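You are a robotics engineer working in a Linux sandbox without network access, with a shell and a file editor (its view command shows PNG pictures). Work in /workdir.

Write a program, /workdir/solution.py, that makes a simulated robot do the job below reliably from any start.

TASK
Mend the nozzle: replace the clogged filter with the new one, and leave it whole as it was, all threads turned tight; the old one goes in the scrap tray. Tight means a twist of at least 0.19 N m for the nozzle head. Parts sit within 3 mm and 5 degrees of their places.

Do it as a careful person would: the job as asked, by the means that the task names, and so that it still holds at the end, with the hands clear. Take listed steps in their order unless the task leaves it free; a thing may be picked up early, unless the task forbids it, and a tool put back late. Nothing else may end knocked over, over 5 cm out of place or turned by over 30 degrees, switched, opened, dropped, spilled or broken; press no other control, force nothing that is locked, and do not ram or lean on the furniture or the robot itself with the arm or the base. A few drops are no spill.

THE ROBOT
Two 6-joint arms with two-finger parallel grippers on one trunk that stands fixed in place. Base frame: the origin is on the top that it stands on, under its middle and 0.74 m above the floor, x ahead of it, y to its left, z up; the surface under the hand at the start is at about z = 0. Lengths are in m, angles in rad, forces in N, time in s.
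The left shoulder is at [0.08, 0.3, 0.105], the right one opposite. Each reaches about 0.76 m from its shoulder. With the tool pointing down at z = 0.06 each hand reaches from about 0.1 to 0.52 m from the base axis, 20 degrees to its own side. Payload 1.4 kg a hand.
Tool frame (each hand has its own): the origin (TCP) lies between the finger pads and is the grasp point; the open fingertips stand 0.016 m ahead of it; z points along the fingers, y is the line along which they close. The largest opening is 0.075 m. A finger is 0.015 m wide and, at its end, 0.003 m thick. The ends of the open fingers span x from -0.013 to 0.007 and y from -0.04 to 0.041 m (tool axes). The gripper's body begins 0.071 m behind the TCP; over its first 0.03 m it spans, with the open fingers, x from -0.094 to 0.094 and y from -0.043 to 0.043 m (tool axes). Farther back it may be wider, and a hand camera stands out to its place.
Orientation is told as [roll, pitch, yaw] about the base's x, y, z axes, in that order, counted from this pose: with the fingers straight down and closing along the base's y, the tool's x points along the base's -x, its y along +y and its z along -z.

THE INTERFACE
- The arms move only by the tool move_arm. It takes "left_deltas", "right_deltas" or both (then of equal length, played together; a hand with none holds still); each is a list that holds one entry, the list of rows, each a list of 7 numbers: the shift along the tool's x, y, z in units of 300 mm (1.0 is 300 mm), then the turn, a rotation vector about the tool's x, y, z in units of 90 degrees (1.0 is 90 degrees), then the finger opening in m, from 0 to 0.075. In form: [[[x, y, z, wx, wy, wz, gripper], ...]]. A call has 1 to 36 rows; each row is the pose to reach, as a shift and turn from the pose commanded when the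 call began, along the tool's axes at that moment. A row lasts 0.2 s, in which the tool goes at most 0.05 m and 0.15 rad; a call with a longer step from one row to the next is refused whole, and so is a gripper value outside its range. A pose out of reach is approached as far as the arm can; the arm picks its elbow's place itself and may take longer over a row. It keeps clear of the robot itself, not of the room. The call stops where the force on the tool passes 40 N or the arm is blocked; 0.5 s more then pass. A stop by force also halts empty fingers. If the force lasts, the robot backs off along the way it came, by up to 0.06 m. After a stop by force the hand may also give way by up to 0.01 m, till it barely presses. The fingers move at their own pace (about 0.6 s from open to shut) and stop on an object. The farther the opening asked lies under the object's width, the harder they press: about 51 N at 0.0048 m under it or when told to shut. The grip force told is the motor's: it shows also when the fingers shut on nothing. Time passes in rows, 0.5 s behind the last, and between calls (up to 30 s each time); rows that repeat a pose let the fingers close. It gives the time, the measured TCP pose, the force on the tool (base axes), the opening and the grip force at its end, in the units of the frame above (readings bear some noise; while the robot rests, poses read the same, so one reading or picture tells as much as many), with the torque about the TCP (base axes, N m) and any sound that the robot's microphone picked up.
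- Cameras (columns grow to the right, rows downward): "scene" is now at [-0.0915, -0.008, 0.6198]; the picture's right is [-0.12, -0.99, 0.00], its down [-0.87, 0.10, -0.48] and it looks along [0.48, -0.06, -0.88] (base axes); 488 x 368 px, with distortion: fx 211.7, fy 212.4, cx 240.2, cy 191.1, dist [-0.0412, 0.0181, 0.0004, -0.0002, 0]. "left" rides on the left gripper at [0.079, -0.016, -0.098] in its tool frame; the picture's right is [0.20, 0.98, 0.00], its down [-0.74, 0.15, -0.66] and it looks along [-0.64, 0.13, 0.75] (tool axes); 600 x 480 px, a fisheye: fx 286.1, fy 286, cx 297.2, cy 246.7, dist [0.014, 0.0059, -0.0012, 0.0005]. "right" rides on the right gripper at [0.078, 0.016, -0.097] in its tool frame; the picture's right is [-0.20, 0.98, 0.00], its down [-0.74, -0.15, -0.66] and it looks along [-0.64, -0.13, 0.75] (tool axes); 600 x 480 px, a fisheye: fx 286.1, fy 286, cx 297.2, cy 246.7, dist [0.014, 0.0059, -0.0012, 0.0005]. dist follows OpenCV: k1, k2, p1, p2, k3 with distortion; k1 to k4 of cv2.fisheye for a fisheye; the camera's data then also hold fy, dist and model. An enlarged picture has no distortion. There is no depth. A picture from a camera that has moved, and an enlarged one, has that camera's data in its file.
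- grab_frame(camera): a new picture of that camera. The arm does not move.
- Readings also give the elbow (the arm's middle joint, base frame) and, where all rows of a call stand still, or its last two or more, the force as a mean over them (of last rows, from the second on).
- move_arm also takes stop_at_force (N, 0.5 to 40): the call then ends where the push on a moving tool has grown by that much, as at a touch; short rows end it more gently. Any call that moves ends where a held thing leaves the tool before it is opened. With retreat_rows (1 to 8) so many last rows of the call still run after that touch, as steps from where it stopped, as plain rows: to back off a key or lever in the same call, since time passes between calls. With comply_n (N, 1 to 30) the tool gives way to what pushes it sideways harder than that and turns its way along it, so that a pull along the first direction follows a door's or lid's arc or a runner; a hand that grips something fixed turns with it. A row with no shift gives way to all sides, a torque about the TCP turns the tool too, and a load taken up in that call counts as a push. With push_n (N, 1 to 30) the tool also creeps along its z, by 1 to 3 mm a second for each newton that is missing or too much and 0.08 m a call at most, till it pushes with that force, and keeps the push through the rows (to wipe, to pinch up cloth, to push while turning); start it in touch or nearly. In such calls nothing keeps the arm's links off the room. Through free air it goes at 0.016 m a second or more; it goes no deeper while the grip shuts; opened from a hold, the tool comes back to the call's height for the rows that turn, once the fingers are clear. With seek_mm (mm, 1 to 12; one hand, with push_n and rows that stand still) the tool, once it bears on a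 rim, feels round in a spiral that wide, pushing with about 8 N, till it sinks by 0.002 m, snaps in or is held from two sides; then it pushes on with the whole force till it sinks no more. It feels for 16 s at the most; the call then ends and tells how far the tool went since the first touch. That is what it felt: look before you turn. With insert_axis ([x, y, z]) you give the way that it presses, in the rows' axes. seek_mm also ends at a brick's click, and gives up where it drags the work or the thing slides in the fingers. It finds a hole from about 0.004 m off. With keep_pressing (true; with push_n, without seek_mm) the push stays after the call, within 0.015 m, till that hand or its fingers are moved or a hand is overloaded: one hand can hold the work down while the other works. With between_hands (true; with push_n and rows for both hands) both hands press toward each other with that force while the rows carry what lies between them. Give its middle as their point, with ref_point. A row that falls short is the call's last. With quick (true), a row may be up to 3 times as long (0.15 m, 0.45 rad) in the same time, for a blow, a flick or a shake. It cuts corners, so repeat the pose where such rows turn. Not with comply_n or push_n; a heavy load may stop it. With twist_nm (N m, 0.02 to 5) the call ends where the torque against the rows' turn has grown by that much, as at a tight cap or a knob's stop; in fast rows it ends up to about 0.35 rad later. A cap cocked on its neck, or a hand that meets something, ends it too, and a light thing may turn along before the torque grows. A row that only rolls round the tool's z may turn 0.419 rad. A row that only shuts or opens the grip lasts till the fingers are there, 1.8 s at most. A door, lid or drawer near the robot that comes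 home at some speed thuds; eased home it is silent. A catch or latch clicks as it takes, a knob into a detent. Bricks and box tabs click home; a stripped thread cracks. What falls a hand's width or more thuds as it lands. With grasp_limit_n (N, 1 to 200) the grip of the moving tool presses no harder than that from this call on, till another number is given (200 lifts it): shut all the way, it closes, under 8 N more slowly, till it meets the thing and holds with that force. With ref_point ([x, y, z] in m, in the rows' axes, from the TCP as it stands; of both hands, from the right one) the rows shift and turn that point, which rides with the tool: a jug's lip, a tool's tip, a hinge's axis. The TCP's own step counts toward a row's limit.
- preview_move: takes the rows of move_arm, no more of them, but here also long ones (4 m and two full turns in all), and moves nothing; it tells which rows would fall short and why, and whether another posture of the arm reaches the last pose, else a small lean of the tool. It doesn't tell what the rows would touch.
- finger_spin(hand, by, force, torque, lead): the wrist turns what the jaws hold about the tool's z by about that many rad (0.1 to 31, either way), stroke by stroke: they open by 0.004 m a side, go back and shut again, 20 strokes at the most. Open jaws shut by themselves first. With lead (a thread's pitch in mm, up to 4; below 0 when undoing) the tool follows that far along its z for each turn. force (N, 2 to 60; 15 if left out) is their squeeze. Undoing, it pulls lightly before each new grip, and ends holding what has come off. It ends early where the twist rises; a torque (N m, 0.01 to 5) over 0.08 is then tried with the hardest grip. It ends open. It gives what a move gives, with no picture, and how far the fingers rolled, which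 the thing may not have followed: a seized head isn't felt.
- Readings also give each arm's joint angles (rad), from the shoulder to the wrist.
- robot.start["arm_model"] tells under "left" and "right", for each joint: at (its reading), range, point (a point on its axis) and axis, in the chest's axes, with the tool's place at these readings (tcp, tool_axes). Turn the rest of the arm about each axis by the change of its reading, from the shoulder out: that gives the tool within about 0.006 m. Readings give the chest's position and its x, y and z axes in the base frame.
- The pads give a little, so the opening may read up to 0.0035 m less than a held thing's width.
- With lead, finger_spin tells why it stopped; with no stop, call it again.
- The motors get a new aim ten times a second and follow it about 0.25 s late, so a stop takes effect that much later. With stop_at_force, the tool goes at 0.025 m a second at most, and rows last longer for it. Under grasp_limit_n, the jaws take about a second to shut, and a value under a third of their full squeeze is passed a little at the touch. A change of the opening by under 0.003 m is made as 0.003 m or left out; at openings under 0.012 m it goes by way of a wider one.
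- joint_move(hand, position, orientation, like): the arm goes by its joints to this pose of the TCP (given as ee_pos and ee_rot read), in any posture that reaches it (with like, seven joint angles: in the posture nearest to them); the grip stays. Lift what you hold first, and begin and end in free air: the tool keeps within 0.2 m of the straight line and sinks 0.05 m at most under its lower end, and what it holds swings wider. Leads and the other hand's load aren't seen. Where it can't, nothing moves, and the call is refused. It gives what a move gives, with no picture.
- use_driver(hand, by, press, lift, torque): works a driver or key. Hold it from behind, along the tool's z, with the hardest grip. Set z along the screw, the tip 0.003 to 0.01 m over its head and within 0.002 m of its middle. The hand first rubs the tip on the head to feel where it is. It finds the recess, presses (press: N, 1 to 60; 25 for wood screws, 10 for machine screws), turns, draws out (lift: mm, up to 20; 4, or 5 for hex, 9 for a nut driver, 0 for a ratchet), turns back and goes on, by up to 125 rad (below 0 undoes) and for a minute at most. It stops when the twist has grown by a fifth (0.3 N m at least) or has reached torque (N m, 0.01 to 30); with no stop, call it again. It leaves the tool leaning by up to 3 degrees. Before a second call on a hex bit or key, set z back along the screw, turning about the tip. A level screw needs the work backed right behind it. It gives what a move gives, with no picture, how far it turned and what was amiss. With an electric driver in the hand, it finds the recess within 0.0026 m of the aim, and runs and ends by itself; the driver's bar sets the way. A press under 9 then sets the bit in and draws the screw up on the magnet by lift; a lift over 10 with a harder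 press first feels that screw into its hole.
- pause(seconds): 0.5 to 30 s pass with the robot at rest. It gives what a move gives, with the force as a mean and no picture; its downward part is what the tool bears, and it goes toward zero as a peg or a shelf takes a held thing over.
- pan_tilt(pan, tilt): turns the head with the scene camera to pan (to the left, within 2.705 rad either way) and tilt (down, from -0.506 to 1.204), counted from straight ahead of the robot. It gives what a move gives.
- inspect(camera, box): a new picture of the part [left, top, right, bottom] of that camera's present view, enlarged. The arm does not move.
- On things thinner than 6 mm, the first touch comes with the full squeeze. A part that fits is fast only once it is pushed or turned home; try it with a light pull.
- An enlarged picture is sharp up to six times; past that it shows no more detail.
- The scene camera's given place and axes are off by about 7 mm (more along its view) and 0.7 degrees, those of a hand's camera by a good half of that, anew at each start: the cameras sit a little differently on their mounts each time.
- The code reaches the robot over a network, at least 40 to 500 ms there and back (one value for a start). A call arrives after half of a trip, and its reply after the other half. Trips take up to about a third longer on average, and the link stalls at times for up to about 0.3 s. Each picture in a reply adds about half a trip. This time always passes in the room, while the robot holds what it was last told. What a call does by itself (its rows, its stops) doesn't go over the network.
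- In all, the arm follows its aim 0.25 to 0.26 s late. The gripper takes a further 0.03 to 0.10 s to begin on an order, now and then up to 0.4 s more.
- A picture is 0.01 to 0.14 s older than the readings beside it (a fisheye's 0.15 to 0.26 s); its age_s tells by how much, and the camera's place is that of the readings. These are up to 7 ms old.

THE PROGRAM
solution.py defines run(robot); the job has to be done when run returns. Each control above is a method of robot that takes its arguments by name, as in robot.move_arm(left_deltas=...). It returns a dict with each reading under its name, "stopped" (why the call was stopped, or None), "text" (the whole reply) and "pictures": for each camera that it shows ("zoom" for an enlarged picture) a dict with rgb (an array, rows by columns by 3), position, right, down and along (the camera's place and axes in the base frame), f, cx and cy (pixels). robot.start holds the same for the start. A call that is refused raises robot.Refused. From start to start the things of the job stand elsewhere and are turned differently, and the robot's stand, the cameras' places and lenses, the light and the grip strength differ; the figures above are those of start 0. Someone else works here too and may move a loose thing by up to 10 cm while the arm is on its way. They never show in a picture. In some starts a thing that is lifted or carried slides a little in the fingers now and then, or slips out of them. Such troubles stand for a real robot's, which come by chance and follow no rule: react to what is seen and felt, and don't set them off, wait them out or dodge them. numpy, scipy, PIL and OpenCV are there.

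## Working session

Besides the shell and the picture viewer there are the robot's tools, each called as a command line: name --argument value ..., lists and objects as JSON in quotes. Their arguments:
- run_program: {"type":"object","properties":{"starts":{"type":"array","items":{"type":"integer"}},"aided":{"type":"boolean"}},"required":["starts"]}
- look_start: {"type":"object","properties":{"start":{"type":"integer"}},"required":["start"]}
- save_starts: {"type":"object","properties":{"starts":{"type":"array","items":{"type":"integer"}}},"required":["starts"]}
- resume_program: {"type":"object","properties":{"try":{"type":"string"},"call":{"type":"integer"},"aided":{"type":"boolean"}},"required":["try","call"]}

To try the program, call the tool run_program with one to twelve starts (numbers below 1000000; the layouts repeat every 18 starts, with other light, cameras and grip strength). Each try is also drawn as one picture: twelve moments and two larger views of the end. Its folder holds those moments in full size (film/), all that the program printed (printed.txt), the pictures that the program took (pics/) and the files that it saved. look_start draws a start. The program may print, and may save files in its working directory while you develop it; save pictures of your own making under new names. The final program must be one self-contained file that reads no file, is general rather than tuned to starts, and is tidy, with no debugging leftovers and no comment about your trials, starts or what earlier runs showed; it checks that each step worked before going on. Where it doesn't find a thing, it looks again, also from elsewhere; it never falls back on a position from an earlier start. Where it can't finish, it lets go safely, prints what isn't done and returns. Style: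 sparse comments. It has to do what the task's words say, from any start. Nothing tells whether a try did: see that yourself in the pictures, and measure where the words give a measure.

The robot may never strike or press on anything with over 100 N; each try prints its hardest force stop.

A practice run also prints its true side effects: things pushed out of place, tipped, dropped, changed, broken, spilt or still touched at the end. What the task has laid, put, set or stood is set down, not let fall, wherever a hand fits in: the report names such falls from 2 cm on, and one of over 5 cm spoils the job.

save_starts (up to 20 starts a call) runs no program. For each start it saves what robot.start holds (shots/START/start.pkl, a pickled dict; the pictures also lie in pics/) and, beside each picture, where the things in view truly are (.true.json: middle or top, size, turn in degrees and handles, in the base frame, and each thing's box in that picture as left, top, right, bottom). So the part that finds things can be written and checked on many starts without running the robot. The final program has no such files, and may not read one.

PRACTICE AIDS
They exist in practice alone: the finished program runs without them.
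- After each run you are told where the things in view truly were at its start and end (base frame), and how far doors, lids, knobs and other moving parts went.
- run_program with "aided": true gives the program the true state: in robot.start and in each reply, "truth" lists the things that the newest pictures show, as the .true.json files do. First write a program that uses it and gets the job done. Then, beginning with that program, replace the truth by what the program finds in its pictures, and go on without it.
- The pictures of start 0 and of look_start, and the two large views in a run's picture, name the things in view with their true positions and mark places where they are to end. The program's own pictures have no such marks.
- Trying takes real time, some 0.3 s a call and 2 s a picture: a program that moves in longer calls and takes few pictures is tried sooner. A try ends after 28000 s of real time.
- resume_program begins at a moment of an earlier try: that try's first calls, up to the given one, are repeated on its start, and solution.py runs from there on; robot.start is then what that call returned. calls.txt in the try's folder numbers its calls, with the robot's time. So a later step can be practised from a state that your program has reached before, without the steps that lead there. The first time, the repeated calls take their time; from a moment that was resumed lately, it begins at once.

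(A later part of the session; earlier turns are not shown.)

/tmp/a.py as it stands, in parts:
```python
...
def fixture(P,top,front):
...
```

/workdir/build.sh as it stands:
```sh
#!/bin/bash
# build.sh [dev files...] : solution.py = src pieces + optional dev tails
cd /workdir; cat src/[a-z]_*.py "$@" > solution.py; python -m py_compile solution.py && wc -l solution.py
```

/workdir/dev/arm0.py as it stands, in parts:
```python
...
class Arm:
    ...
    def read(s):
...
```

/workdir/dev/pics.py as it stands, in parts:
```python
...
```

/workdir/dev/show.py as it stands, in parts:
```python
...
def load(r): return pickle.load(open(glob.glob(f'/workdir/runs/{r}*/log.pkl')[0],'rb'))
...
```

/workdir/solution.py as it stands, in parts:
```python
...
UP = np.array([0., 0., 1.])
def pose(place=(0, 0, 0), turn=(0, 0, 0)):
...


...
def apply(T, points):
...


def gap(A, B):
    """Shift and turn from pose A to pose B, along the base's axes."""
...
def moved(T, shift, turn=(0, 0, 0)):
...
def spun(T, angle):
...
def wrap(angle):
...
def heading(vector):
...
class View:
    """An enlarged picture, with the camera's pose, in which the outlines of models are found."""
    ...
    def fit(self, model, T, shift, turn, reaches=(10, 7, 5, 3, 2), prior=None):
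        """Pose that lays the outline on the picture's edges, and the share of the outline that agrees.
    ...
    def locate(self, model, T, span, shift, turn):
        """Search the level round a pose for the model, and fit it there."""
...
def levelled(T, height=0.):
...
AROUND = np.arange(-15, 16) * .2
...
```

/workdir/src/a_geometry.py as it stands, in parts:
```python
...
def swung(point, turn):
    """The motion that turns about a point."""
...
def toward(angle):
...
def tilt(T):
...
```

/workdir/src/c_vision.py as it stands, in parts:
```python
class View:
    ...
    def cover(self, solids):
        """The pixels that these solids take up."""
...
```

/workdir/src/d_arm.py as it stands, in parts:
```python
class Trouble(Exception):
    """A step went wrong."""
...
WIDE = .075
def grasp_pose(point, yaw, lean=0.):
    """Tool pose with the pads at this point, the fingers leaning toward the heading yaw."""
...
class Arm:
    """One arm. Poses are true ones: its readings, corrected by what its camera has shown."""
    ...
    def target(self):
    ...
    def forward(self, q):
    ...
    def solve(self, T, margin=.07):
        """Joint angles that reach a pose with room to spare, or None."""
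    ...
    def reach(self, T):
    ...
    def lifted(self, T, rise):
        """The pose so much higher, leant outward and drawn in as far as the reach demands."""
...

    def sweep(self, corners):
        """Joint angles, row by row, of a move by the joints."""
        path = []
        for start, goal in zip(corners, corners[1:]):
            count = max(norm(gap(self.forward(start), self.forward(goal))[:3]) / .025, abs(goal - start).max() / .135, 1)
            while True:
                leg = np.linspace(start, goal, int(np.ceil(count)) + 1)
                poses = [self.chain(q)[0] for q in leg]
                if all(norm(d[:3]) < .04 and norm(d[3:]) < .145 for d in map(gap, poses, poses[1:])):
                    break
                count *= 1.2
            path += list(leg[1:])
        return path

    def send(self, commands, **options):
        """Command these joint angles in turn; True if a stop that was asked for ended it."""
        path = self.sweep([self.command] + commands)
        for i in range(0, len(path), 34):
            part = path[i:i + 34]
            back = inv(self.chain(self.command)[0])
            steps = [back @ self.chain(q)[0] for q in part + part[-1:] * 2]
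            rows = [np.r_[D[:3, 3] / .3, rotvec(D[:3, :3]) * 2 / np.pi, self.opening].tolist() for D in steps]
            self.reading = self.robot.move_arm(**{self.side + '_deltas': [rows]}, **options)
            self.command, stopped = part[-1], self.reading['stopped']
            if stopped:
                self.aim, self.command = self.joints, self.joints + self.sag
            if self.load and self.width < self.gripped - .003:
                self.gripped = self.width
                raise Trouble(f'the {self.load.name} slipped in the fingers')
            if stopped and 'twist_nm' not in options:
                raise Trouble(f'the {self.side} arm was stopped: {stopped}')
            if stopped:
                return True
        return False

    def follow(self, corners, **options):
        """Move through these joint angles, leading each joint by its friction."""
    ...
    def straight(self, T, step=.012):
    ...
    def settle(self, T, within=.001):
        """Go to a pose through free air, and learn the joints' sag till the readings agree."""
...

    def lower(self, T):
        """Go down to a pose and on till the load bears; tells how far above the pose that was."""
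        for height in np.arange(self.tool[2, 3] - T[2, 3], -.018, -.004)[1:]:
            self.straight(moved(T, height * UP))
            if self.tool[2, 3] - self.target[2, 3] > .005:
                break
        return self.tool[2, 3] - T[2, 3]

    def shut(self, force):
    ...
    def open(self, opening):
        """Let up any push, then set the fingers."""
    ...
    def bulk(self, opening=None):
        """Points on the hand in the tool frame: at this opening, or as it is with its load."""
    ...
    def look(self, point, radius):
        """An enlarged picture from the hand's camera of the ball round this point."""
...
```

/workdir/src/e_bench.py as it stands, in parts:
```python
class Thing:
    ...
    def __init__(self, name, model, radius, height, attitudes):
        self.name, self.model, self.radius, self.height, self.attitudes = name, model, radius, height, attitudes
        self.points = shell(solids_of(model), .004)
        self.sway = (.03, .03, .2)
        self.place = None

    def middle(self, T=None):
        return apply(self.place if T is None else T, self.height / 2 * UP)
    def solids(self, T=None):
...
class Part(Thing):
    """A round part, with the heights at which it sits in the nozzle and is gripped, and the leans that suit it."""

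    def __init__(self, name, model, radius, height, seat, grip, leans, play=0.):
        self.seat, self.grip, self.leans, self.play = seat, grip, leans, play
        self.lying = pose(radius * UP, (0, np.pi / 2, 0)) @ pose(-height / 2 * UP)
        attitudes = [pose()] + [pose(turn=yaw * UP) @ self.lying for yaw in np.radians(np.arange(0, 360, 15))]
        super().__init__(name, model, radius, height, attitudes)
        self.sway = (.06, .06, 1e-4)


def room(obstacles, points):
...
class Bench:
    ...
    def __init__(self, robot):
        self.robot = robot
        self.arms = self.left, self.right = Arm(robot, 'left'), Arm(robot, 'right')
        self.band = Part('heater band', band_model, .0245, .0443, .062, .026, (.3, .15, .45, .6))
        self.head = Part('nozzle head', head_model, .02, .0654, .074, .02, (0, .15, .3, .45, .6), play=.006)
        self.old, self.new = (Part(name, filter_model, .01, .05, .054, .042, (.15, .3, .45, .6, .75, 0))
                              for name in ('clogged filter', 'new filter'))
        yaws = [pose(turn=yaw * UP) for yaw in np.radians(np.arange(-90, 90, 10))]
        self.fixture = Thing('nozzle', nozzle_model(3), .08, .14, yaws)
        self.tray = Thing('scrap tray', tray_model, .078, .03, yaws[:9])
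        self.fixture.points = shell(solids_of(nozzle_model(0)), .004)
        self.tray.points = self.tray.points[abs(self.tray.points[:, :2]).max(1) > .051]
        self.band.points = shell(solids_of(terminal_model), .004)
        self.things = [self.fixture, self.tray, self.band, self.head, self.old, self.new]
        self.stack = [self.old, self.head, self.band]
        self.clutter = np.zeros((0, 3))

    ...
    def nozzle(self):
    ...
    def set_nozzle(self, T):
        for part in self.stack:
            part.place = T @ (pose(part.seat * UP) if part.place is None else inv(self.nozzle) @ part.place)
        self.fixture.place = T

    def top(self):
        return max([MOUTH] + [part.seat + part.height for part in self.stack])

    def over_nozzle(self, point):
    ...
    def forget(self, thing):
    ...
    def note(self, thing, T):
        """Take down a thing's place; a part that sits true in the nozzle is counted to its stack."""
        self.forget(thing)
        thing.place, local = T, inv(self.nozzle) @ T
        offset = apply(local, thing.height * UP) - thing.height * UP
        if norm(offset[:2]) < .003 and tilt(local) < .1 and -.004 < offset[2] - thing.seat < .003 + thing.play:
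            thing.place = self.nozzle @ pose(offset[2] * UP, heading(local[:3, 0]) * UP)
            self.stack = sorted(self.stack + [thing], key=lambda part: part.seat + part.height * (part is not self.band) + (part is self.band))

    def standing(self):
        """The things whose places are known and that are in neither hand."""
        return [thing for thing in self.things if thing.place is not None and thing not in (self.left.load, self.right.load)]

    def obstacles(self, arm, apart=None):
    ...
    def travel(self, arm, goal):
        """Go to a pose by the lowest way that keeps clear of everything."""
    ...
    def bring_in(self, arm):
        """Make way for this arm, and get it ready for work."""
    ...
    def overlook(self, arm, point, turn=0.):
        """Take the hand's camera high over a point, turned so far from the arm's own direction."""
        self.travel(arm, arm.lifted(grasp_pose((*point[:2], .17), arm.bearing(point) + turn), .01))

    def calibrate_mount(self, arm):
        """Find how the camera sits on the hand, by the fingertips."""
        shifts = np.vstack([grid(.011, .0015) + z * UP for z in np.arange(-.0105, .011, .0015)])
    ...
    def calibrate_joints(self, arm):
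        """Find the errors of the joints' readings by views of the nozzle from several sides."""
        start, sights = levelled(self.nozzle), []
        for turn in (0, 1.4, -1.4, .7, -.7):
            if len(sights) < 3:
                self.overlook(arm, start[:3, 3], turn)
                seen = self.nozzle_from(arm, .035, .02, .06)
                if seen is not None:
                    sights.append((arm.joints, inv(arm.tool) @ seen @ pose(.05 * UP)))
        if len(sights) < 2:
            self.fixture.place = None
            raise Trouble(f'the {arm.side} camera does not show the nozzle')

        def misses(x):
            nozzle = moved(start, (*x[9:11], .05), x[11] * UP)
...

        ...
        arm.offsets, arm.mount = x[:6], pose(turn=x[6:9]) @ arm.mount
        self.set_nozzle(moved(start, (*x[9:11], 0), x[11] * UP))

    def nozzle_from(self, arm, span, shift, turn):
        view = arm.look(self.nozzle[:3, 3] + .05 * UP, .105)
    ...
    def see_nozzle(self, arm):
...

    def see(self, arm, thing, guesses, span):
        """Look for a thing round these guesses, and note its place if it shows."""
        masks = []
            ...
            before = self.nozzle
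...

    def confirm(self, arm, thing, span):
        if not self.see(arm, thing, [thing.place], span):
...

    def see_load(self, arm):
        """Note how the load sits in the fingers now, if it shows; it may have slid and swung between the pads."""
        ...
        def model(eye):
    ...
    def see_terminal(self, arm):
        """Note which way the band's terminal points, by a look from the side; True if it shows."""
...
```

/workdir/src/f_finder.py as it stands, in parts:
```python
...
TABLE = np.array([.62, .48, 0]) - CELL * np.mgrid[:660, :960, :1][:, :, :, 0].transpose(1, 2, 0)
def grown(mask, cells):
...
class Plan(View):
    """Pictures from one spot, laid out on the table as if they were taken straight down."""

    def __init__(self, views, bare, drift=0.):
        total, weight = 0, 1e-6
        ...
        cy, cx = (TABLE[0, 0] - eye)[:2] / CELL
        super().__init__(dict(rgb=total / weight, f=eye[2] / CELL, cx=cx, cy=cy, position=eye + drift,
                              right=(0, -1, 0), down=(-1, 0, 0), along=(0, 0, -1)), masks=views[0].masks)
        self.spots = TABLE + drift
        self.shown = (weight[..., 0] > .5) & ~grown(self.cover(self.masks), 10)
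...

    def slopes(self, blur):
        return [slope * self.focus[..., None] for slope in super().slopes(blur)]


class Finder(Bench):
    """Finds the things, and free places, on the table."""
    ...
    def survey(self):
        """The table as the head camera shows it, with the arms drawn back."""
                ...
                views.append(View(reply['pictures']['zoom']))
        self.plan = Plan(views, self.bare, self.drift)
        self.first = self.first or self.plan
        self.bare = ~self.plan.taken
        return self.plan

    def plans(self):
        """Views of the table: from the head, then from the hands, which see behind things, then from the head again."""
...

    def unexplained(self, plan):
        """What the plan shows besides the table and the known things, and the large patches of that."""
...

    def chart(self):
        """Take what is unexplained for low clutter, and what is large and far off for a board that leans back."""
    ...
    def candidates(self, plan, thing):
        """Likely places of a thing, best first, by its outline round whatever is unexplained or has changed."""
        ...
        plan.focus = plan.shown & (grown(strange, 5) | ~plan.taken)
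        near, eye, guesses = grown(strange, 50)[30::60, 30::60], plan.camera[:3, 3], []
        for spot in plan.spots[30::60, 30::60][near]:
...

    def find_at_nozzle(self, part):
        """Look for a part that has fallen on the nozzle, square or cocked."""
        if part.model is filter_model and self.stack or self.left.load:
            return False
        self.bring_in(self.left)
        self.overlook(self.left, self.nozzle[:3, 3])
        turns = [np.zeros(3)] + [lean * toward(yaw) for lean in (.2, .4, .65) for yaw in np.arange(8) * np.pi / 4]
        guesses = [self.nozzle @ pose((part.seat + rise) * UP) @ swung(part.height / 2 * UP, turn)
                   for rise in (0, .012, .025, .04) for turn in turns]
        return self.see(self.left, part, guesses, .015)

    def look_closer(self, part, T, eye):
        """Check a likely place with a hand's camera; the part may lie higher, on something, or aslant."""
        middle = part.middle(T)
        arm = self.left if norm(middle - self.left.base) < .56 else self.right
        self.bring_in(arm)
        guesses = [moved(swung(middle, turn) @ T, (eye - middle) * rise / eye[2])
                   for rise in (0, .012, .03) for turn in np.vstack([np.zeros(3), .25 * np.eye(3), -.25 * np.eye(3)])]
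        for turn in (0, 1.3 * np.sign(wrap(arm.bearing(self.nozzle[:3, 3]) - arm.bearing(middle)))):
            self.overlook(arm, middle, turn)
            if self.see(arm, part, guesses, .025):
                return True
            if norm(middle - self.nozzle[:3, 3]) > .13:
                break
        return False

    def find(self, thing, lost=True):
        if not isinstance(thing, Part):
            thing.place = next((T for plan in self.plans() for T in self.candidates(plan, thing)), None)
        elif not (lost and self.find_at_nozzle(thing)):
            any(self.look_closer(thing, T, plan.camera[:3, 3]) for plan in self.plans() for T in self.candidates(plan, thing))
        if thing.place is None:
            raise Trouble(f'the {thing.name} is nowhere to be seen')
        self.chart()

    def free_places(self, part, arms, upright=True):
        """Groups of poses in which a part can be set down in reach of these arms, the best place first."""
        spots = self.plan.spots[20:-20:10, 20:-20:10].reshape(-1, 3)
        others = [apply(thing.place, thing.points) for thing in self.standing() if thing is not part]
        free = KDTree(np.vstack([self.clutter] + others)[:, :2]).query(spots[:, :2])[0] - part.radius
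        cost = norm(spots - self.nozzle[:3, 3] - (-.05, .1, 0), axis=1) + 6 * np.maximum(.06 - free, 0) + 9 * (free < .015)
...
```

```bash
cd /workdir; python - <<'E'
import re
def sub(f,a,b,n=1):
    s=open(f).read(); assert s.count(a)>=1,(f,a); open(f,'w').write(s.replace(a,b) if n==0 else s.replace(a,b,n))
A='src/d_arm.py'
sub(A,"""                self.gripped = self.width
                raise Trouble(f'the {self.load.name} slipped in the fingers')
""","""                part, self.load = self.load, None
                raise Trouble(f'the {part.name} slipped from the fingers')
""")
sub(A,"""    def sweep(self, corners):""","""    def fan(self, T):
        \"\"\"An upright pose, spun every way that faces away from this arm.\"\"\"
        return [spun(T, self.bearing(T[:3, 3]) - heading(T[:3, 0]) + yaw) for yaw in AROUND if abs(yaw) < 1.7]

    def sweep(self, corners):""")
sub(A,"""    def lower(self, T):""","""    def lower(self, T, lag=.005):""")
sub(A,"self.target[2, 3] > .005:","self.target[2, 3] > lag:")
B='src/e_bench.py'
sub(B,"""        self.place = None

    def middle""","""        self.place, self.sought = None, False

    def middle""")
sub(B,'''    """A round part, with the heights at which it sits in the nozzle and is gripped, and the leans that suit it."""

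    def __init__(self, name, model, radius, height, seat, grip, leans, play=0.):
        self.seat, self.grip, self.leans, self.play = seat, grip, leans, play
''','''    """A round part. It is lined up at the height gate over its seat, and rests so much play higher till screwed in."""

    def __init__(self, name, model, radius, height, grip, leans, seat, gate, play=0.):
        self.grip, self.leans, self.seat, self.gate, self.play = grip, leans, seat, gate, play
''')
sub(B,"""        self.band = Part('heater band', band_model, .0245, .0443, .062, .026, (.3, .15, .45, .6))
        self.head = Part('nozzle head', head_model, .02, .0654, .074, .02, (0, .15, .3, .45, .6), play=.006)
        self.old, self.new = (Part(name, filter_model, .01, .05, .054, .042, (.15, .3, .45, .6, .75, 0))
                              for name in ('clogged filter', 'new filter'))
""","""        self.band = Part('heater band', band_model, .0245, .0443, .026, (.3, .15, .45, .6), seat=.062, gate=.116)
        self.head = Part('nozzle head', head_model, .02, .0654, .02, (0, .15, .3, .45, .6), seat=.074, gate=.097, play=.006)
        self.old, self.new = (Part(name, filter_model, .01, .05, .042, (.15, .3, .45, .6, 0), seat=.054, gate=.088)
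                              for name in ('clogged filter', 'new filter'))
""")
sub(B,"""        self.things = [self.fixture, self.tray, self.band, self.head, self.old, self.new]
""","""        self.parts = [self.old, self.new, self.head, self.band]
        self.things = [self.fixture, self.tray] + self.parts
""")
sub(B,"(pose(part.seat * UP) if part.place is None else","(pose(part.seat * UP) if self.nozzle is None else")
sub(B,"""    def top(self):
        return max([MOUTH] + [part.seat + part.height for part in self.stack])
""","""    def top(self, apart=None):
        return max([MOUTH] + [part.seat + part.height for part in self.stack if part is not apart])
""")
sub(B,"""        if norm(offset[:2]) < .003 and tilt(local) < .1 and -.004 < offset[2] - thing.seat < .003 + thing.play:
""","""        if thing in self.parts and norm(offset[:2]) < .003 and tilt(local) < .1 and -.004 < offset[2] - thing.seat < .003 + thing.play:
""")
sub(B,"sorted(self.stack + [thing], key=lambda part: part.seat + part.height * (part is not self.band) + (part is self.band))","sorted(self.stack + [thing], key=self.parts.index)")
sub(B,'''        """The things whose places are known and that are in neither hand."""
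        return [thing for thing in self.things if thing.place is not None and thing not in (self.left.load, self.right.load)]
''','''        return [thing for thing in self.things if thing.place is not None]
''')
sub(B,"""arm.bearing(point) + turn), .01))
""","""arm.bearing(point) + turn), .01))
        if not arm.load:
            arm.open(WIDE)
""")
sub(B,'''        """Find the errors of the joints' readings by views of the nozzle from several sides."""''','''        """Find the errors of the joints' readings by views of the nozzle from several sides; False if it is not there."""''')
sub(B,"""            self.fixture.place = None
            raise Trouble(f'the {arm.side} camera does not show the nozzle')
""","""            return False
""")
sub(B,"""        self.set_nozzle(moved(start, (*x[9:11], 0), x[11] * UP))
""","""        self.set_nozzle(moved(start, (*x[9:11], 0), x[11] * UP))
        return True
""")
s=open(B).read()
a=s.index("    def see(self, arm, thing, guesses, span):"); b=s.index("    def confirm(")
s=s[:a]+'''    def see(self, arm, thing, guesses, span, doubt=False):
        """Look for a thing round these guesses, and note its place if it shows; in doubt, tell the filters by shade."""
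        at_nozzle = thing in self.parts and self.over_nozzle(thing.middle(guesses[0]))
        if at_nozzle:
            before = self.nozzle
            self.see_nozzle(arm)
            guesses = [self.nozzle @ inv(before) @ T for T in guesses]
        view = arm.look(thing.middle(guesses[0]), np.hypot(thing.radius, thing.height / 2) + .012 + span)
        if at_nozzle and thing.model is filter_model:
            view.masks.append(apply(self.nozzle, BORE))
        T, quality = view.locate(thing.model, guesses, span, .008, thing.sway)[0]
        if at_nozzle:
            seat = self.nozzle @ pose((thing.seat + thing.play / 2) * UP, heading((inv(self.nozzle) @ T)[:3, 0]) * UP)
            seated = view.fit(thing.model, seat, (.0003, .0003, .004), (.005, .005, 1e-4), 13)
            T, quality = seated if seated[1] > quality - .05 else (T, quality)
        elif doubt and thing.model is filter_model:
            shade = view.image.max(2)
            quality *= (np.median(shade[view.cover(thing.solids(T))]) < .55 * np.median(shade)) == (thing is self.old)
        if quality > (.4 if thing is self.tray else .58):
            self.note(thing, T)
            return True
        return False

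'''+s[b:]
open(B,'w').write(s)

F='src/f_finder.py'
sub(F,"def __init__(self, views, bare, drift=0.):","def __init__(self, views, bare):")
sub(F,"position=eye + drift,","position=eye,")
sub(F,"self.spots = TABLE + drift","self.spots = TABLE")
sub(F,"""    def slopes(self, blur):
        return [slope""","""    def shift(self, drift):
        self.camera, self.spots = moved(self.camera, drift), self.spots + drift

    def slopes(self, blur):
        return [slope""")
sub(F,"""        self.plan = Plan(views, self.bare, self.drift)
""","""        self.plan = Plan(views, self.bare)
        self.plan.shift(self.drift)
""")
s=open(F).read()
a=s.index("    def plans(self):"); b=s.index("    def unexplained(")
s=s[:a]+'''    def plans(self, fresh):
        """Views of the table: from the head, then from the hands, which see behind things, then from the head again."""
        yield self.survey() if fresh else self.plan
        for arm, bearings in ((self.left, (-.7, -.15, -1.25, .4)), (self.right, (.9, .2))):
            for bearing in bearings if not arm.load else ():
                self.bring_in(arm)
                self.overlook(arm, arm.base + .34 * toward(bearing))
                yield Plan([arm.look(apply(arm.tool, (0, 0, .1)), 1.)], self.bare)
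        yield self.survey()

'''+s[b:]
s=s.replace("""        self.bare = ~self.plan.taken
        return self.plan""","""        self.bare = ~self.plan.taken
        self.chart()
        return self.plan""")
a=s.index("        near, eye, guesses = grown("); b=s.index("    def find_at_nozzle(")
s=s[:a]+'''        eye, spots = plan.camera[:3, 3], plan.spots[30::60, 30::60][grown(strange, 50)[30::60, 30::60]]
        fits, ranked = [], []
        for attitudes in (thing.attitudes[:1], thing.attitudes[1:]) if small else (thing.attitudes,):
            guesses = [moved(T, spot + (eye - spot) * (1, 1, 0) * thing.middle(T)[2] / eye[2]) for spot in spots for T in attitudes]
            if guesses:
                fits += plan.locate(thing.model, guesses, .032, .004, np.minimum(thing.sway, .03), *((2., 40) if small else (4., 6)))
        for T, quality in fits:
            body = plan.cover(thing.solids(T))
            within, beside = strange[body].mean(), strange[grown(body, 8) & ~grown(body, 2)].mean()
            if quality > .45 and within > .08:
                ranked.append((quality + min(within, .3) - 2 * beside - .5 * norm(thing.middle(T) - (.28, .05, 0)), T))
        found = []
        for worth, T in sorted(ranked, key=lambda item: -item[0]):
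            if worth > .4 and all(norm(thing.middle(T) - thing.middle(S)) > .03 for S in found):
                found.append(T)
        plan.ranked = ranked
        return found[:3]

'''+s[b:]
a=s.index("    def find_at_nozzle(")
s=s[:a]+'''    def find_at_nozzle(self, part):
        """Look for a part that has fallen on the nozzle, square or cocked."""
        if part.model is filter_model and self.stack:
            return False
        self.bring_in(self.left)
        self.overlook(self.left, self.nozzle[:3, 3])
        turns = [np.zeros(3)] + [lean * toward(yaw) for lean in (.2, .4, .65) for yaw in np.arange(8) * np.pi / 4]
        guesses = [self.nozzle @ pose((part.seat + rise) * UP) @ swung(part.height / 2 * UP, turn)
                   for rise in (0, .012, .025, .04) for turn in turns]
        return self.see(self.left, part, guesses, .015)

    def take_bearings(self, T):
        """Check a likely place of the nozzle with the left hand's camera, and bring both cameras to agree on it."""
        self.set_nozzle(T)
        self.chart()
        self.bring_in(self.left)
        if not self.calibrate_joints(self.left):
            self.fixture.place = None
            return False
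        self.drift = self.nozzle[:3, 3] - T[:3, 3]
        self.plan.shift(self.drift)
        return True

    def look_closer(self, thing, T, eye):
        """Check a likely place with a hand's camera; the thing may lie higher, on something, or aslant."""
        if thing is self.fixture:
            return self.take_bearings(levelled(T))
        middle = thing.middle(T)
        arm = self.left if norm(middle - self.left.base) < .56 else self.right
        self.bring_in(arm)
        if thing is self.tray:
            guesses = [spun(levelled(T), turn) for turn in (0, -.15, .15)]
        else:
            guesses = [moved(swung(middle, turn) @ T, (eye - middle) * rise / eye[2])
                       for rise in (0, .012, .03) for turn in np.vstack([np.zeros(3), .25 * np.eye(3), -.25 * np.eye(3)])]
        for turn in (0, 1.3 * np.sign(wrap(arm.bearing(self.nozzle[:3, 3]) - arm.bearing(middle)))):
            self.overlook(arm, middle, turn)
            if self.see(arm, thing, guesses, .025, doubt=True):
                return True
            if norm(middle - self.nozzle[:3, 3]) > .13:
                break
        return False

    def find(self, thing):
        again, thing.sought = thing.sought or thing not in (self.tray, self.new), True
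        self.forget(thing)
        if not (again and thing in self.parts and self.find_at_nozzle(thing) or
                any(self.look_closer(thing, T, plan.camera[:3, 3]) for plan in self.plans(again) for T in self.candidates(plan, thing))):
            raise Trouble(f'the {thing.name} is nowhere to be seen')
        self.chart()

    def free_places(self, part, arm, user, upright=True):
        """Groups of poses in which an arm can set a part down in reach of its next user, the best place first."""
        spots = self.plan.spots[20:-20:10, 20:-20:10].reshape(-1, 3)
        others = [apply(thing.place, thing.points) for thing in self.standing() if thing is not part]
        free = KDTree(np.vstack([self.clutter] + others)[:, :2]).query(spots[:, :2])[0] - part.radius
        cost = norm(spots - self.nozzle[:3, 3] - (-.05, .1, 0), axis=1) + 6 * np.maximum(.06 - free, 0) + 9 * (free < .015)
        for base in (arm.base, user.base):
            cost += 4 * np.maximum(abs(norm(spots - base, axis=1) - .28) - .08, 0)
        groups = []
        for _ in range(5):
            spot = spots[cost.argmin()]
            cost[norm(spots - spot, axis=1) < .05] = np.inf
            across = user.bearing(spot) + np.array([-1, 1]) * np.pi / 2
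            groups.append(arm.fan(pose(spot)) if upright else [pose(spot, yaw * UP) @ part.lying for yaw in across])
        return groups
'''
open(F,'w').write(s)
E
cat > src/g_handler.py <<'E'


STEEP_LEANS = (.7, .79, .87, .97, 1.22, 1.57, 1.9)
NUDGES = .0012 * np.array([(0, 0, 0), (0, 0, 0), (1, 0, 0), (-1, 0, 0), (0, 1, 0), (0, -1, 0)])


class Handler(Finder):
    """Takes parts up and puts them down. A hold is a part's pose in the tool frame."""

    def grasps(self, part):
        """Groups of places, as the part's symmetry allows them, each with a hold; the most natural group first."""
        places, yaws, point = [part.place], [0.], part.grip * UP
        if tilt(part.place) > .9:
            if part is not self.head:
                places.append(part.place @ swung(part.height / 2 * UP, (np.pi, 0, 0)))
            places = [spun(T, heading(-T[2])) for T in places]
            point[0] = min(part.radius - .015, 0)
        elif part is self.band:
            yaws = AROUND[abs(np.sin(AROUND)) < .6]
        else:
            places = [spun(part.place, yaw) for yaw in AROUND]
        return [[(T, inv(grasp_pose(point, yaw, lean))) for T in places for yaw in yaws] for lean in part.leans + STEEP_LEANS]

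    def rise(self, part, place):
        """How far a part has to go straight up from a place to be free."""
        return max(self.top(part) + .006 - place[2, 3], .02) if self.over_nozzle(part.middle(place)) else .02

    def easiest(self, arm, part, groups, serves=lambda held: True):
        """The easiest place and hold of the first group in which the hand has room, and its opening there; or None."""
        obstacles = self.obstacles(arm, part)

        def effort(place, held):
            T = place @ inv(held)
            hand = apply(T, points)
            if hand[:, 2].min() < apply(place, part.points)[:, 2].min() + .002:
                return np.inf
            q = arm.solve(T)
            if q is None or arm.solve(moved(T, self.rise(part, place) * UP)) is None:
                return np.inf
            spare = room(obstacles, hand)
            return abs(q[5]) + 60 * (.03 - spare) + 3 * abs(T[2, 1]) if spare > .005 else np.inf

        for margin in (.028, .012):
            opening = min(2 * part.radius + margin, WIDE)
            points = arm.bulk(opening)
            for group in groups:
                efforts = [effort(*option) for option in group]
                place, held = group[np.argmin(efforts)]
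                if min(efforts) < np.inf and serves(held):
                    return place, held, opening
        return None

    def landing(self, arm, part, held, goals):
        return self.easiest(arm, part, [[(place, held) for place in group] for group in goals])

    def hover(self, arm, part, T):
        """The tool's pose raised till its fingers are clear of a part."""
        top = max(apply(part.place, part.points)[:, 2].max(), self.top() * self.over_nozzle(part.middle()))
        return arm.lifted(T, top + .035 - T[2, 3])

    def approach(self, arm, part, goals=None):
        """Bring the open fingers round a part, so that it can go to one of the goals; False if this arm cannot."""
        if arm is self.right and self.over_nozzle(part.middle()):
            return False
        self.bring_in(arm)
        for _ in range(5):
            choice = self.easiest(arm, part, self.grasps(part), lambda held: not goals or self.landing(arm, part, held, goals))
            if not choice:
                return False
            expected, held, opening = choice
            part.place = expected
            self.travel(arm, self.hover(arm, part, expected @ inv(held)))
            arm.open(opening)
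            self.confirm(arm, part, .03)
            change = gap(expected, part.place)
            if norm(change[:3]) < .012 and norm(change[3:]) < .12:
                arm.settle(self.hover(arm, part, part.place @ inv(held)), .003)
                arm.straight(moved(part.place @ inv(held), .005 * UP))
                self.confirm(arm, part, .01)
                arm.settle(part.place @ inv(held), .0012)
                return True
        raise Trouble(f'the hand does not get to the {part.name}')

    def grip(self, arm, part, force=35):
        arm.shut(force)
        if not -.004 < arm.width - 2 * part.radius < (.008 if part is self.band else .002):
            raise Trouble(f'the fingers missed the {part.name}')

    def pull(self, arm, part):
        """Pull lightly on what is gripped, and lift it free if it comes."""
        start, tool = arm.target, arm.tool
        arm.straight(moved(start, .02 * UP))
        if arm.tool[2, 3] - tool[2, 3] < .01:
            arm.straight(start)
            return False
        arm.load, arm.held = part, inv(tool) @ part.place
        self.forget(part)
        self.lift(arm)
        return True

    def lift(self, arm):
        place = arm.tool @ arm.held
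        arm.straight(arm.lifted(arm.tool, self.rise(arm.load, place) + .008))
        self.see_load(arm)

    def carry(self, arm, goals):
        """Bring the load over the easiest goal; gives that goal and the opening for letting go there."""
        part = arm.load
        self.bring_in(arm)
        for _ in range(4):
            choice = self.landing(arm, part, arm.held, goals)
            if not choice:
                break
            place, held, opening = choice
            self.travel(arm, arm.lifted(place @ inv(held), self.rise(part, place) + .02))
            self.see_load(arm)
            if norm(gap(held, arm.held)[3:]) < .1:
                return place, opening
        raise Trouble(f'the {part.name} cannot be brought to its place as it is held')

    def release(self, arm, part, opening):
        if arm.load:
            self.note(part, arm.tool @ arm.held)
        arm.open(opening)
        arm.straight(self.hover(arm, part, arm.tool))
        self.confirm(arm, part, .012)

    def set_down(self, arm, goals):
        place, opening = self.carry(arm, goals)
        T = place @ inv(arm.held)
        arm.settle(moved(T, .016 * UP), .002)
        arm.lower(T)
        self.release(arm, arm.load, opening)

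    def line_up(self, arm, local, within):
        """Bring the load to a pose in the nozzle's frame, by sight of both."""
        for _ in range(4):
            arm.settle(self.nozzle @ local @ inv(arm.held), .7 * within)
            self.see_nozzle(arm)
            self.see_load(arm)
            miss = gap(arm.tool @ arm.held, self.nozzle @ local)
            if norm(miss[:2]) < within and abs(miss[2]) < .003 and norm(miss[3:5]) < .03:
                return

    def insert(self, arm, goals):
        """Lower the load into or over what is in the nozzle, till it bears on its seat."""
        part = arm.load
        place, opening = self.carry(arm, goals)
        seat = inv(self.nozzle) @ place
        for nudge in NUDGES:
            for height, within in ((self.top() + .005, .0025), (part.gate, .0009)):
                self.line_up(arm, moved(seat, (height - seat[2, 3]) * UP + nudge), within)
            if arm.lower(self.nozzle @ moved(seat, nudge) @ inv(arm.held), .007) < .003:
                self.release(arm, part, opening)
                return
            self.lift(arm)
        raise Trouble(f'the {part.name} does not go home')

    def withdraw(self):
        """Set down what a hand still holds, and raise the hands."""
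        for arm in self.arms:
            if arm.load:
                self.lift(arm)
                part, place = arm.load, arm.tool @ arm.held
                below = moved(place, -apply(place, part.points)[:, 2].min() * UP)
                goals = [group for upright in (True, False) for group in self.free_places(part, arm, arm, upright)]
                self.set_down(arm, goals + [[below]] * (not self.over_nozzle(part.middle(below))))
            arm.open(arm.opening or arm.width + .02)
            if arm.tool[2, 3] < .15:
                arm.straight(arm.lifted(arm.tool, .17 - arm.tool[2, 3]))
E
cat > src/h_job.py <<'E'


STROKE = 1.75  # half the wrist's turn in one stroke
TIGHT = .29  # twist beyond that of free running, with a margin for the joints' friction


class Job(Handler):
    """Works out from the state of the bench what is to be done next, and does it."""

    def __init__(self, robot):
        super().__init__(robot)
        self.terminal = None  # which way the band's terminal pointed at first, in the nozzle's frame
        self.threaded, self.tight, self.aligned = True, False, False

    def round_head(self, start, end, rise=0.):
        """Joint angles that turn the left hand about the nozzle's axis."""
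        bearing = self.left.bearing(self.nozzle[:3, 3]) - heading(self.nozzle[:3, 0])
        height = self.head.seat + self.head.play + self.head.grip - .002
        return [self.left.reach(self.nozzle @ grasp_pose((height + share * rise) * UP, bearing + start + share * (end - start)))
                for share in np.linspace(0, 1, int(abs(end - start) / .125) + 2)]

    def regrip(self, angle):
        """Open the fingers round the head, turn the hand to this angle and grip it there."""
        arm = self.left
        arm.open(.058)
        arm.follow(self.round_head(wrap(heading(arm.target[:3, 1]) - np.pi / 2 - arm.bearing(self.nozzle[:3, 3])), angle))
        arm.settle(arm.target, .002)
        self.grip(arm, self.head, 200)

    def unscrew(self):
        arm, head = self.left, self.head
        self.tight = False
        for stroke in range(16):
            self.regrip(-STROKE)
            arm.follow(self.round_head(-STROKE, STROKE, .001))
            self.threaded = self.threaded and stroke < 3
            head.place = self.nozzle @ pose((head.seat + head.play) * UP, (heading(arm.tool[:3, 1]) - np.pi / 2) * UP)
            if not self.threaded and self.pull(arm, head):
                return True
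        return False

    def screw_in(self):
        """Turn the head till it stops, then on in small steps till the twist is well over what is asked."""
        arm, running = self.left, []
        self.threaded = True
        for _ in range(14):
            self.regrip(STROKE)
            if not arm.follow(self.round_head(STROKE, -STROKE, -.004), twist_nm=.2):
                running.append(arm.twist)
                continue
            self.regrip(STROKE)
            twists = [0.]
            for angle in STROKE - np.arange(1, 16) * .06:
                arm.follow(self.round_head(angle, angle)[-1:])
                twists.append(arm.twist - np.median(running or [.1]))
                if np.mean(twists[-2:]) > TIGHT:
                    return True
        return False

    def tighten(self):
        arm, head = self.left, self.head
        if not self.approach(arm, head):
            raise Trouble('the hand has no room at the nozzle head')
        stopped = self.screw_in()
        self.release(arm, head, .068)
        self.tight = stopped and head in self.stack and (inv(self.nozzle) @ head.place)[2, 3] < head.seat + .0025
        if not self.tight:
            self.stack = [part for part in self.stack if part is not head]
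            raise Trouble('the nozzle head does not screw home')

    def take(self, arm, part, goals):
        """Take a part up so that it can go to one of the goals; False if this arm cannot."""
        if not self.approach(arm, part, goals):
            return False
        if part is self.head and part in self.stack:
            free = self.unscrew()
        else:
            self.grip(arm, part)
            free = self.pull(arm, part)
        if not free:
            raise Trouble(f'the {part.name} does not come free')
        return True

    def park(self, part, user):
        """Stand a part on a free place for its next user; failing that, lay it so that it can be stood up."""
        for upright in (True, False):
            for arm in self.arms:
                goals = self.free_places(part, arm, user, upright)
                if self.take(arm, part, goals):
                    self.set_down(arm, goals)
                    return
        raise Trouble(f'no hand can take the {part.name}')

    def tray_places(self, arm, *inwards):
        middle = apply(self.tray.place, .004 * UP)
        fans = [arm.fan(pose(middle - inward * toward(arm.bearing(middle)))) for inward in inwards]
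        return fans + [[T @ self.old.lying for T in fan] for fan in fans]

    def scrap(self):
        for arm in self.arms:
            if self.take(arm, self.old, self.tray_places(arm, .005)):
                self.overlook(arm, self.tray.middle())
                if not self.see(arm, self.tray, [self.tray.place], .03):
                    self.find(self.tray)
                self.set_down(arm, self.tray_places(arm, .005, .018, .03))
                return
        self.park(self.old, self.right)

    def scrapped(self):
        return self.tray.place is not None and self.old.place is not None and (
            abs(apply(inv(self.tray.place), self.old.middle())) < (.05, .05, .04)).all()

    def mount(self, part):
        arm, upright = self.left, tilt(part.place) < .3
        seat = self.nozzle @ pose((part.seat + part.play) * UP)
        goals = [arm.fan(seat)]
        if part is self.band:
            goals.insert(0, [spun(seat, self.terminal)])
            if upright and norm(part.middle() - arm.base) < .45:
                self.see_terminal(arm)
        if upright and self.take(arm, part, goals):
            self.insert(arm, goals)
        else:
            self.park(part, arm)

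    def terminal_heading(self):
        self.bring_in(self.left)
        self.see_terminal(self.left)
        return heading((inv(self.nozzle) @ self.band.place)[:3, 0])

    def note_terminal(self):
        self.terminal = self.terminal_heading()

    def align_band(self):
        """Turn the band on the nozzle till its terminal points as it did."""
        arm, band = self.left, self.band
        turn = np.clip(wrap(self.terminal - self.terminal_heading()), -1, 1)
        self.aligned = abs(turn) < .035
        if not self.aligned:
            if not self.approach(arm, band, [[spun(band.place, turn)]]):
                raise Trouble('the hand has no room to turn the heater band')
            self.grip(arm, band)
            held = inv(arm.tool) @ band.place
            arm.settle(spun(band.place, turn) @ inv(held), .002)
            self.note(band, arm.tool @ held)
            self.release(arm, band, WIDE)

    def next_step(self):
        """The step that is due, with its arguments; None when the job is done."""
        for thing in self.things:
            if thing.place is None:
                return self.find, thing
        if self.terminal is None:
            return self.note_terminal,
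        wanted = [self.new, self.head] + [self.band] * bool(self.tight)
        cocked = [part for part in self.parts if part not in self.stack and self.over_nozzle(part.middle())]
        if cocked or self.stack != wanted[:len(self.stack)]:
            part = (cocked or self.stack)[-1]
            return (self.scrap,) if part is self.old else (self.park, part, self.left)
        if not self.scrapped():
            return self.scrap,
        if self.stack != wanted:
            return self.mount, wanted[len(self.stack)]
        if not self.tight:
            return self.tighten,
        return None if self.aligned else (self.align_band,)

    def attempt(self, step, *arguments):
        try:
            step(*arguments)
        except (Trouble, self.robot.Refused) as trouble:
            print(f'Trouble: {trouble}.')
            return False
        return True

    def mend(self):
        troubles = 0
        for _ in range(50):
            step = self.next_step()
            if step is None or troubles > 12:
                break
            if not self.attempt(*step):
                troubles += 1
                if not any(self.attempt(self.withdraw) for _ in range(4)):
                    break
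        for arm in self.arms:
            self.attempt(self.rest, arm)
        for done, task in ((self.scrapped(), 'the clogged filter is not in the scrap tray'),
                           (self.new in self.stack, 'the new filter is not in the nozzle'),
                           (self.tight, 'the nozzle head is not screwed tight'),
                           (self.aligned and self.band in self.stack, 'the heater band is not back as it was')):
            if not done:
                print(f'Not done: {task}.')


def run(robot):
    Job(robot).mend()
E
cat > dev/tail.py <<'E'


import pickle as _pk, time as _tm, traceback as _tb, sys as _sys
_LOG = []; _STEPS = []
def _stack():
    f = _sys._getframe(2); o = []
    while f and len(o) < 9:
        o.append(f.f_code.co_name); f = f.f_back
    return [x for x in o if not x.startswith(('_', '<'))]
class _Robot:
    def __init__(s, r): s._r = r; s.start = r.start; s.Refused = r.Refused; s.n = 0; s.t = 0
    def __getattr__(s, k):
        def call(**a):
            r = getattr(s._r, k)(**a); s.n += 1; s.t = r.get('t', s.t)
            e = {x: y for x, y in r.items() if x not in ('pictures', 'text') and not x.startswith('chest')}
            e['sound'] = [l for l in r['text'].split('\n') if 'sound' in l]
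            if e['sound']: print('SOUND', s.n, e['sound'][0][-60:])
            _LOG.append(dict(kind=k, n=s.n, args={x: y for x, y in a.items() if 'deltas' not in x}, reply=e, stack=_stack()))
            return r
        return call
_init, _fit = View.__init__, View.fit
def _i(s, picture, *a, **k):
    _init(s, picture, *a, **k)
    if isinstance(s, Plan): return
    s._pic = {x: y for x, y in picture.items() if x != 'rgb'}
    s._pic['jpg'] = cv2.imencode('.jpg', picture['rgb'], [1, 97, cv2.IMWRITE_JPEG_SAMPLING_FACTOR, cv2.IMWRITE_JPEG_SAMPLING_FACTOR_444])[1]
    if _LOG and _LOG[-1]['kind'] in ('inspect', 'grab_frame') and 'pic' not in _LOG[-1]: s._e = _LOG[-1]; s._e.update(pic=s._pic, camera=s.camera, masks=s.masks, fits=[])
def _f(s, model, T, *a, **k):
    r = _fit(s, model, T, *a, **k)
    if hasattr(s, '_e'): s._e['fits'].append(dict(solids=model(apply(inv(r[0]), s.camera[:3, 3])), guess=T, T=r[0], q=r[1], camera=s.camera, masks=s.masks, name=model.__qualname__, stack=_stack()))
    return r
View.__init__, View.fit = _i, _f
_send = Arm.send
def _se(s, *a, **k):
    goal = s.aim
    try: return _send(s, *a, **k)
    finally: _LOG[-1].update(goal=s.forward(goal), tool=s.tool, held=s.held if s.load else None, load=s.load and s.load.name, side=s.side, qgoal=goal, q=s.joints, sag=s.sag, command=s.command, offsets=s.offsets)
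Arm.send = _se
_attempt = Job.attempt
def _at(s, step, *a):
    n, c = s.robot.n, _tm.process_time(); name = step.__name__ + ''.join(' ' + x.name for x in a if hasattr(x, 'name'))
    places = {t.name: t.place for t in s.things}
    try:
        ok = _attempt(s, step, *a)
        if not ok: print('  at', s.robot.n, name)
        return ok
    finally: _STEPS.append(dict(name=name, n0=n, n1=s.robot.n, t=s.robot.t, cpu=_tm.process_time() - c, places=places, clutter=s.clutter.astype('f4'), stack=[p.name for p in s.stack], terminal=s.terminal))
Job.attempt = _at
_cand = Finder.candidates
def _ca(s, plan, thing):
    r = _cand(s, plan, thing); _LOG[-1].setdefault('cands', []).append((thing.name, r, sorted([q for q, T in plan.ranked])[::-1][:1]))
    return r
Finder.candidates = _ca
_run = run
def run(robot):
    t = _tm.process_time(); r = _Robot(robot)
    try: _run(r)
    except Exception: print(_tb.format_exc()[-900:])
    print('calls', r.n, 'steps', len(_STEPS), 'cpu', round(_tm.process_time() - t))
    _pk.dump(dict(log=_LOG, steps=_STEPS, start=robot.start), open('log.pkl', 'wb'))
E
./build.sh dev/tail.py; python -m pyflakes solution.py 2>/dev/null | head
python /tmp/h.py 013 016_start{29,35,18}
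```

```text
1379 solution.py
013 ([(0.98, 10)], 0, 11.3) ([(0.83, 12)], 0, 1.7) ([(1.07, 9)], 0.82, 4.7)Traceback (most recent call last):
  File "/tmp/h.py", line 24, in <module>
    for g in F.free_places(F.band,[F.left]): cv2.circle(im,tuple(P.pixels(g[0][:3,3]).astype(int)),24,(255,255,0),2)
             ~~~~~~~~~~~~~^^^^^^^^^^^^^^^^^
TypeError: Finder.free_places() missing 1 required positional argument: 'user'
```

```bash
cd /workdir; ls src; sed -i 's/F.free_places(F.band,\[F.left\])/F.free_places(F.band,F.left,F.left)/' /tmp/h.py; python /tmp/h.py 013 016_start{29,35,18,19,22,24,30,34}
```

```text
a_geometry.py
b_models.py
c_vision.py
d_arm.py
e_bench.py
f_finder.py
g_handler.py
h_job.py
013 ([(0.98, 10)], 0, 10.7) ([(0.83, 12)], 0, 1.4) ([(1.07, 9)], 0.82, 4.4)
016_start29 ([(1.06, 14)], 0, 11.4) ([(0.72, 10)], 0.48, 1.7) ([], 0.8, 4.9)
016_start35 ([(0.92, 4)], 0, 11.0) ([(0.85, 3)], 0.44, 1.4) ([(0.55, 227), (0.53, 584)], 0.76, 3.8)
016_start18 ([(0.44, 12)], 0, 12.3) ([(0.95, 21)], 0, 1.7) ([(1.04, 12), (0.69, 271), (0.62, 290)], 0.8, 4.5)
016_start19 ([(0.93, 4)], 0, 11.8) ([(0.85, 9)], 0, 1.6) ([(0.88, 13), (0.52, 471), (0.49, 266)], 0.71, 3.6)
016_start22 ([(1.08, 2)], 0, 11.5) ([(0.91, 7)], 0.51, 1.4) ([(1.09, 4), (0.77, 402), (0.52, 358)], 0.8, 3.9)
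016_start24 ([(1.04, 6)], 0, 14.6) ([(1.04, 6)], 0.43, 1.4) ([(1.07, 7), (0.61, 688), (0.59, 622)], 0.86, 5.1)
016_start30 ([(1.07, 11)], 0, 10.8) ([(0.95, 13)], 0.6, 1.4) ([(1.1, 13), (0.7, 166), (0.49, 232)], 0.78, 4.2)
016_start34 ([(1.11, 4)], 0, 12.3) ([(0.91, 5)], 0.57, 1.4) ([(0.93, 4), (0.76, 482), (0.67, 583)], 0.81, 3.6)
```

```bash
cd /workdir; sed -i 's/if worth > .4 and all/if worth > .45 * small and all/' src/f_finder.py; ./build.sh dev/tail.py
```

```text
1379 solution.py
```

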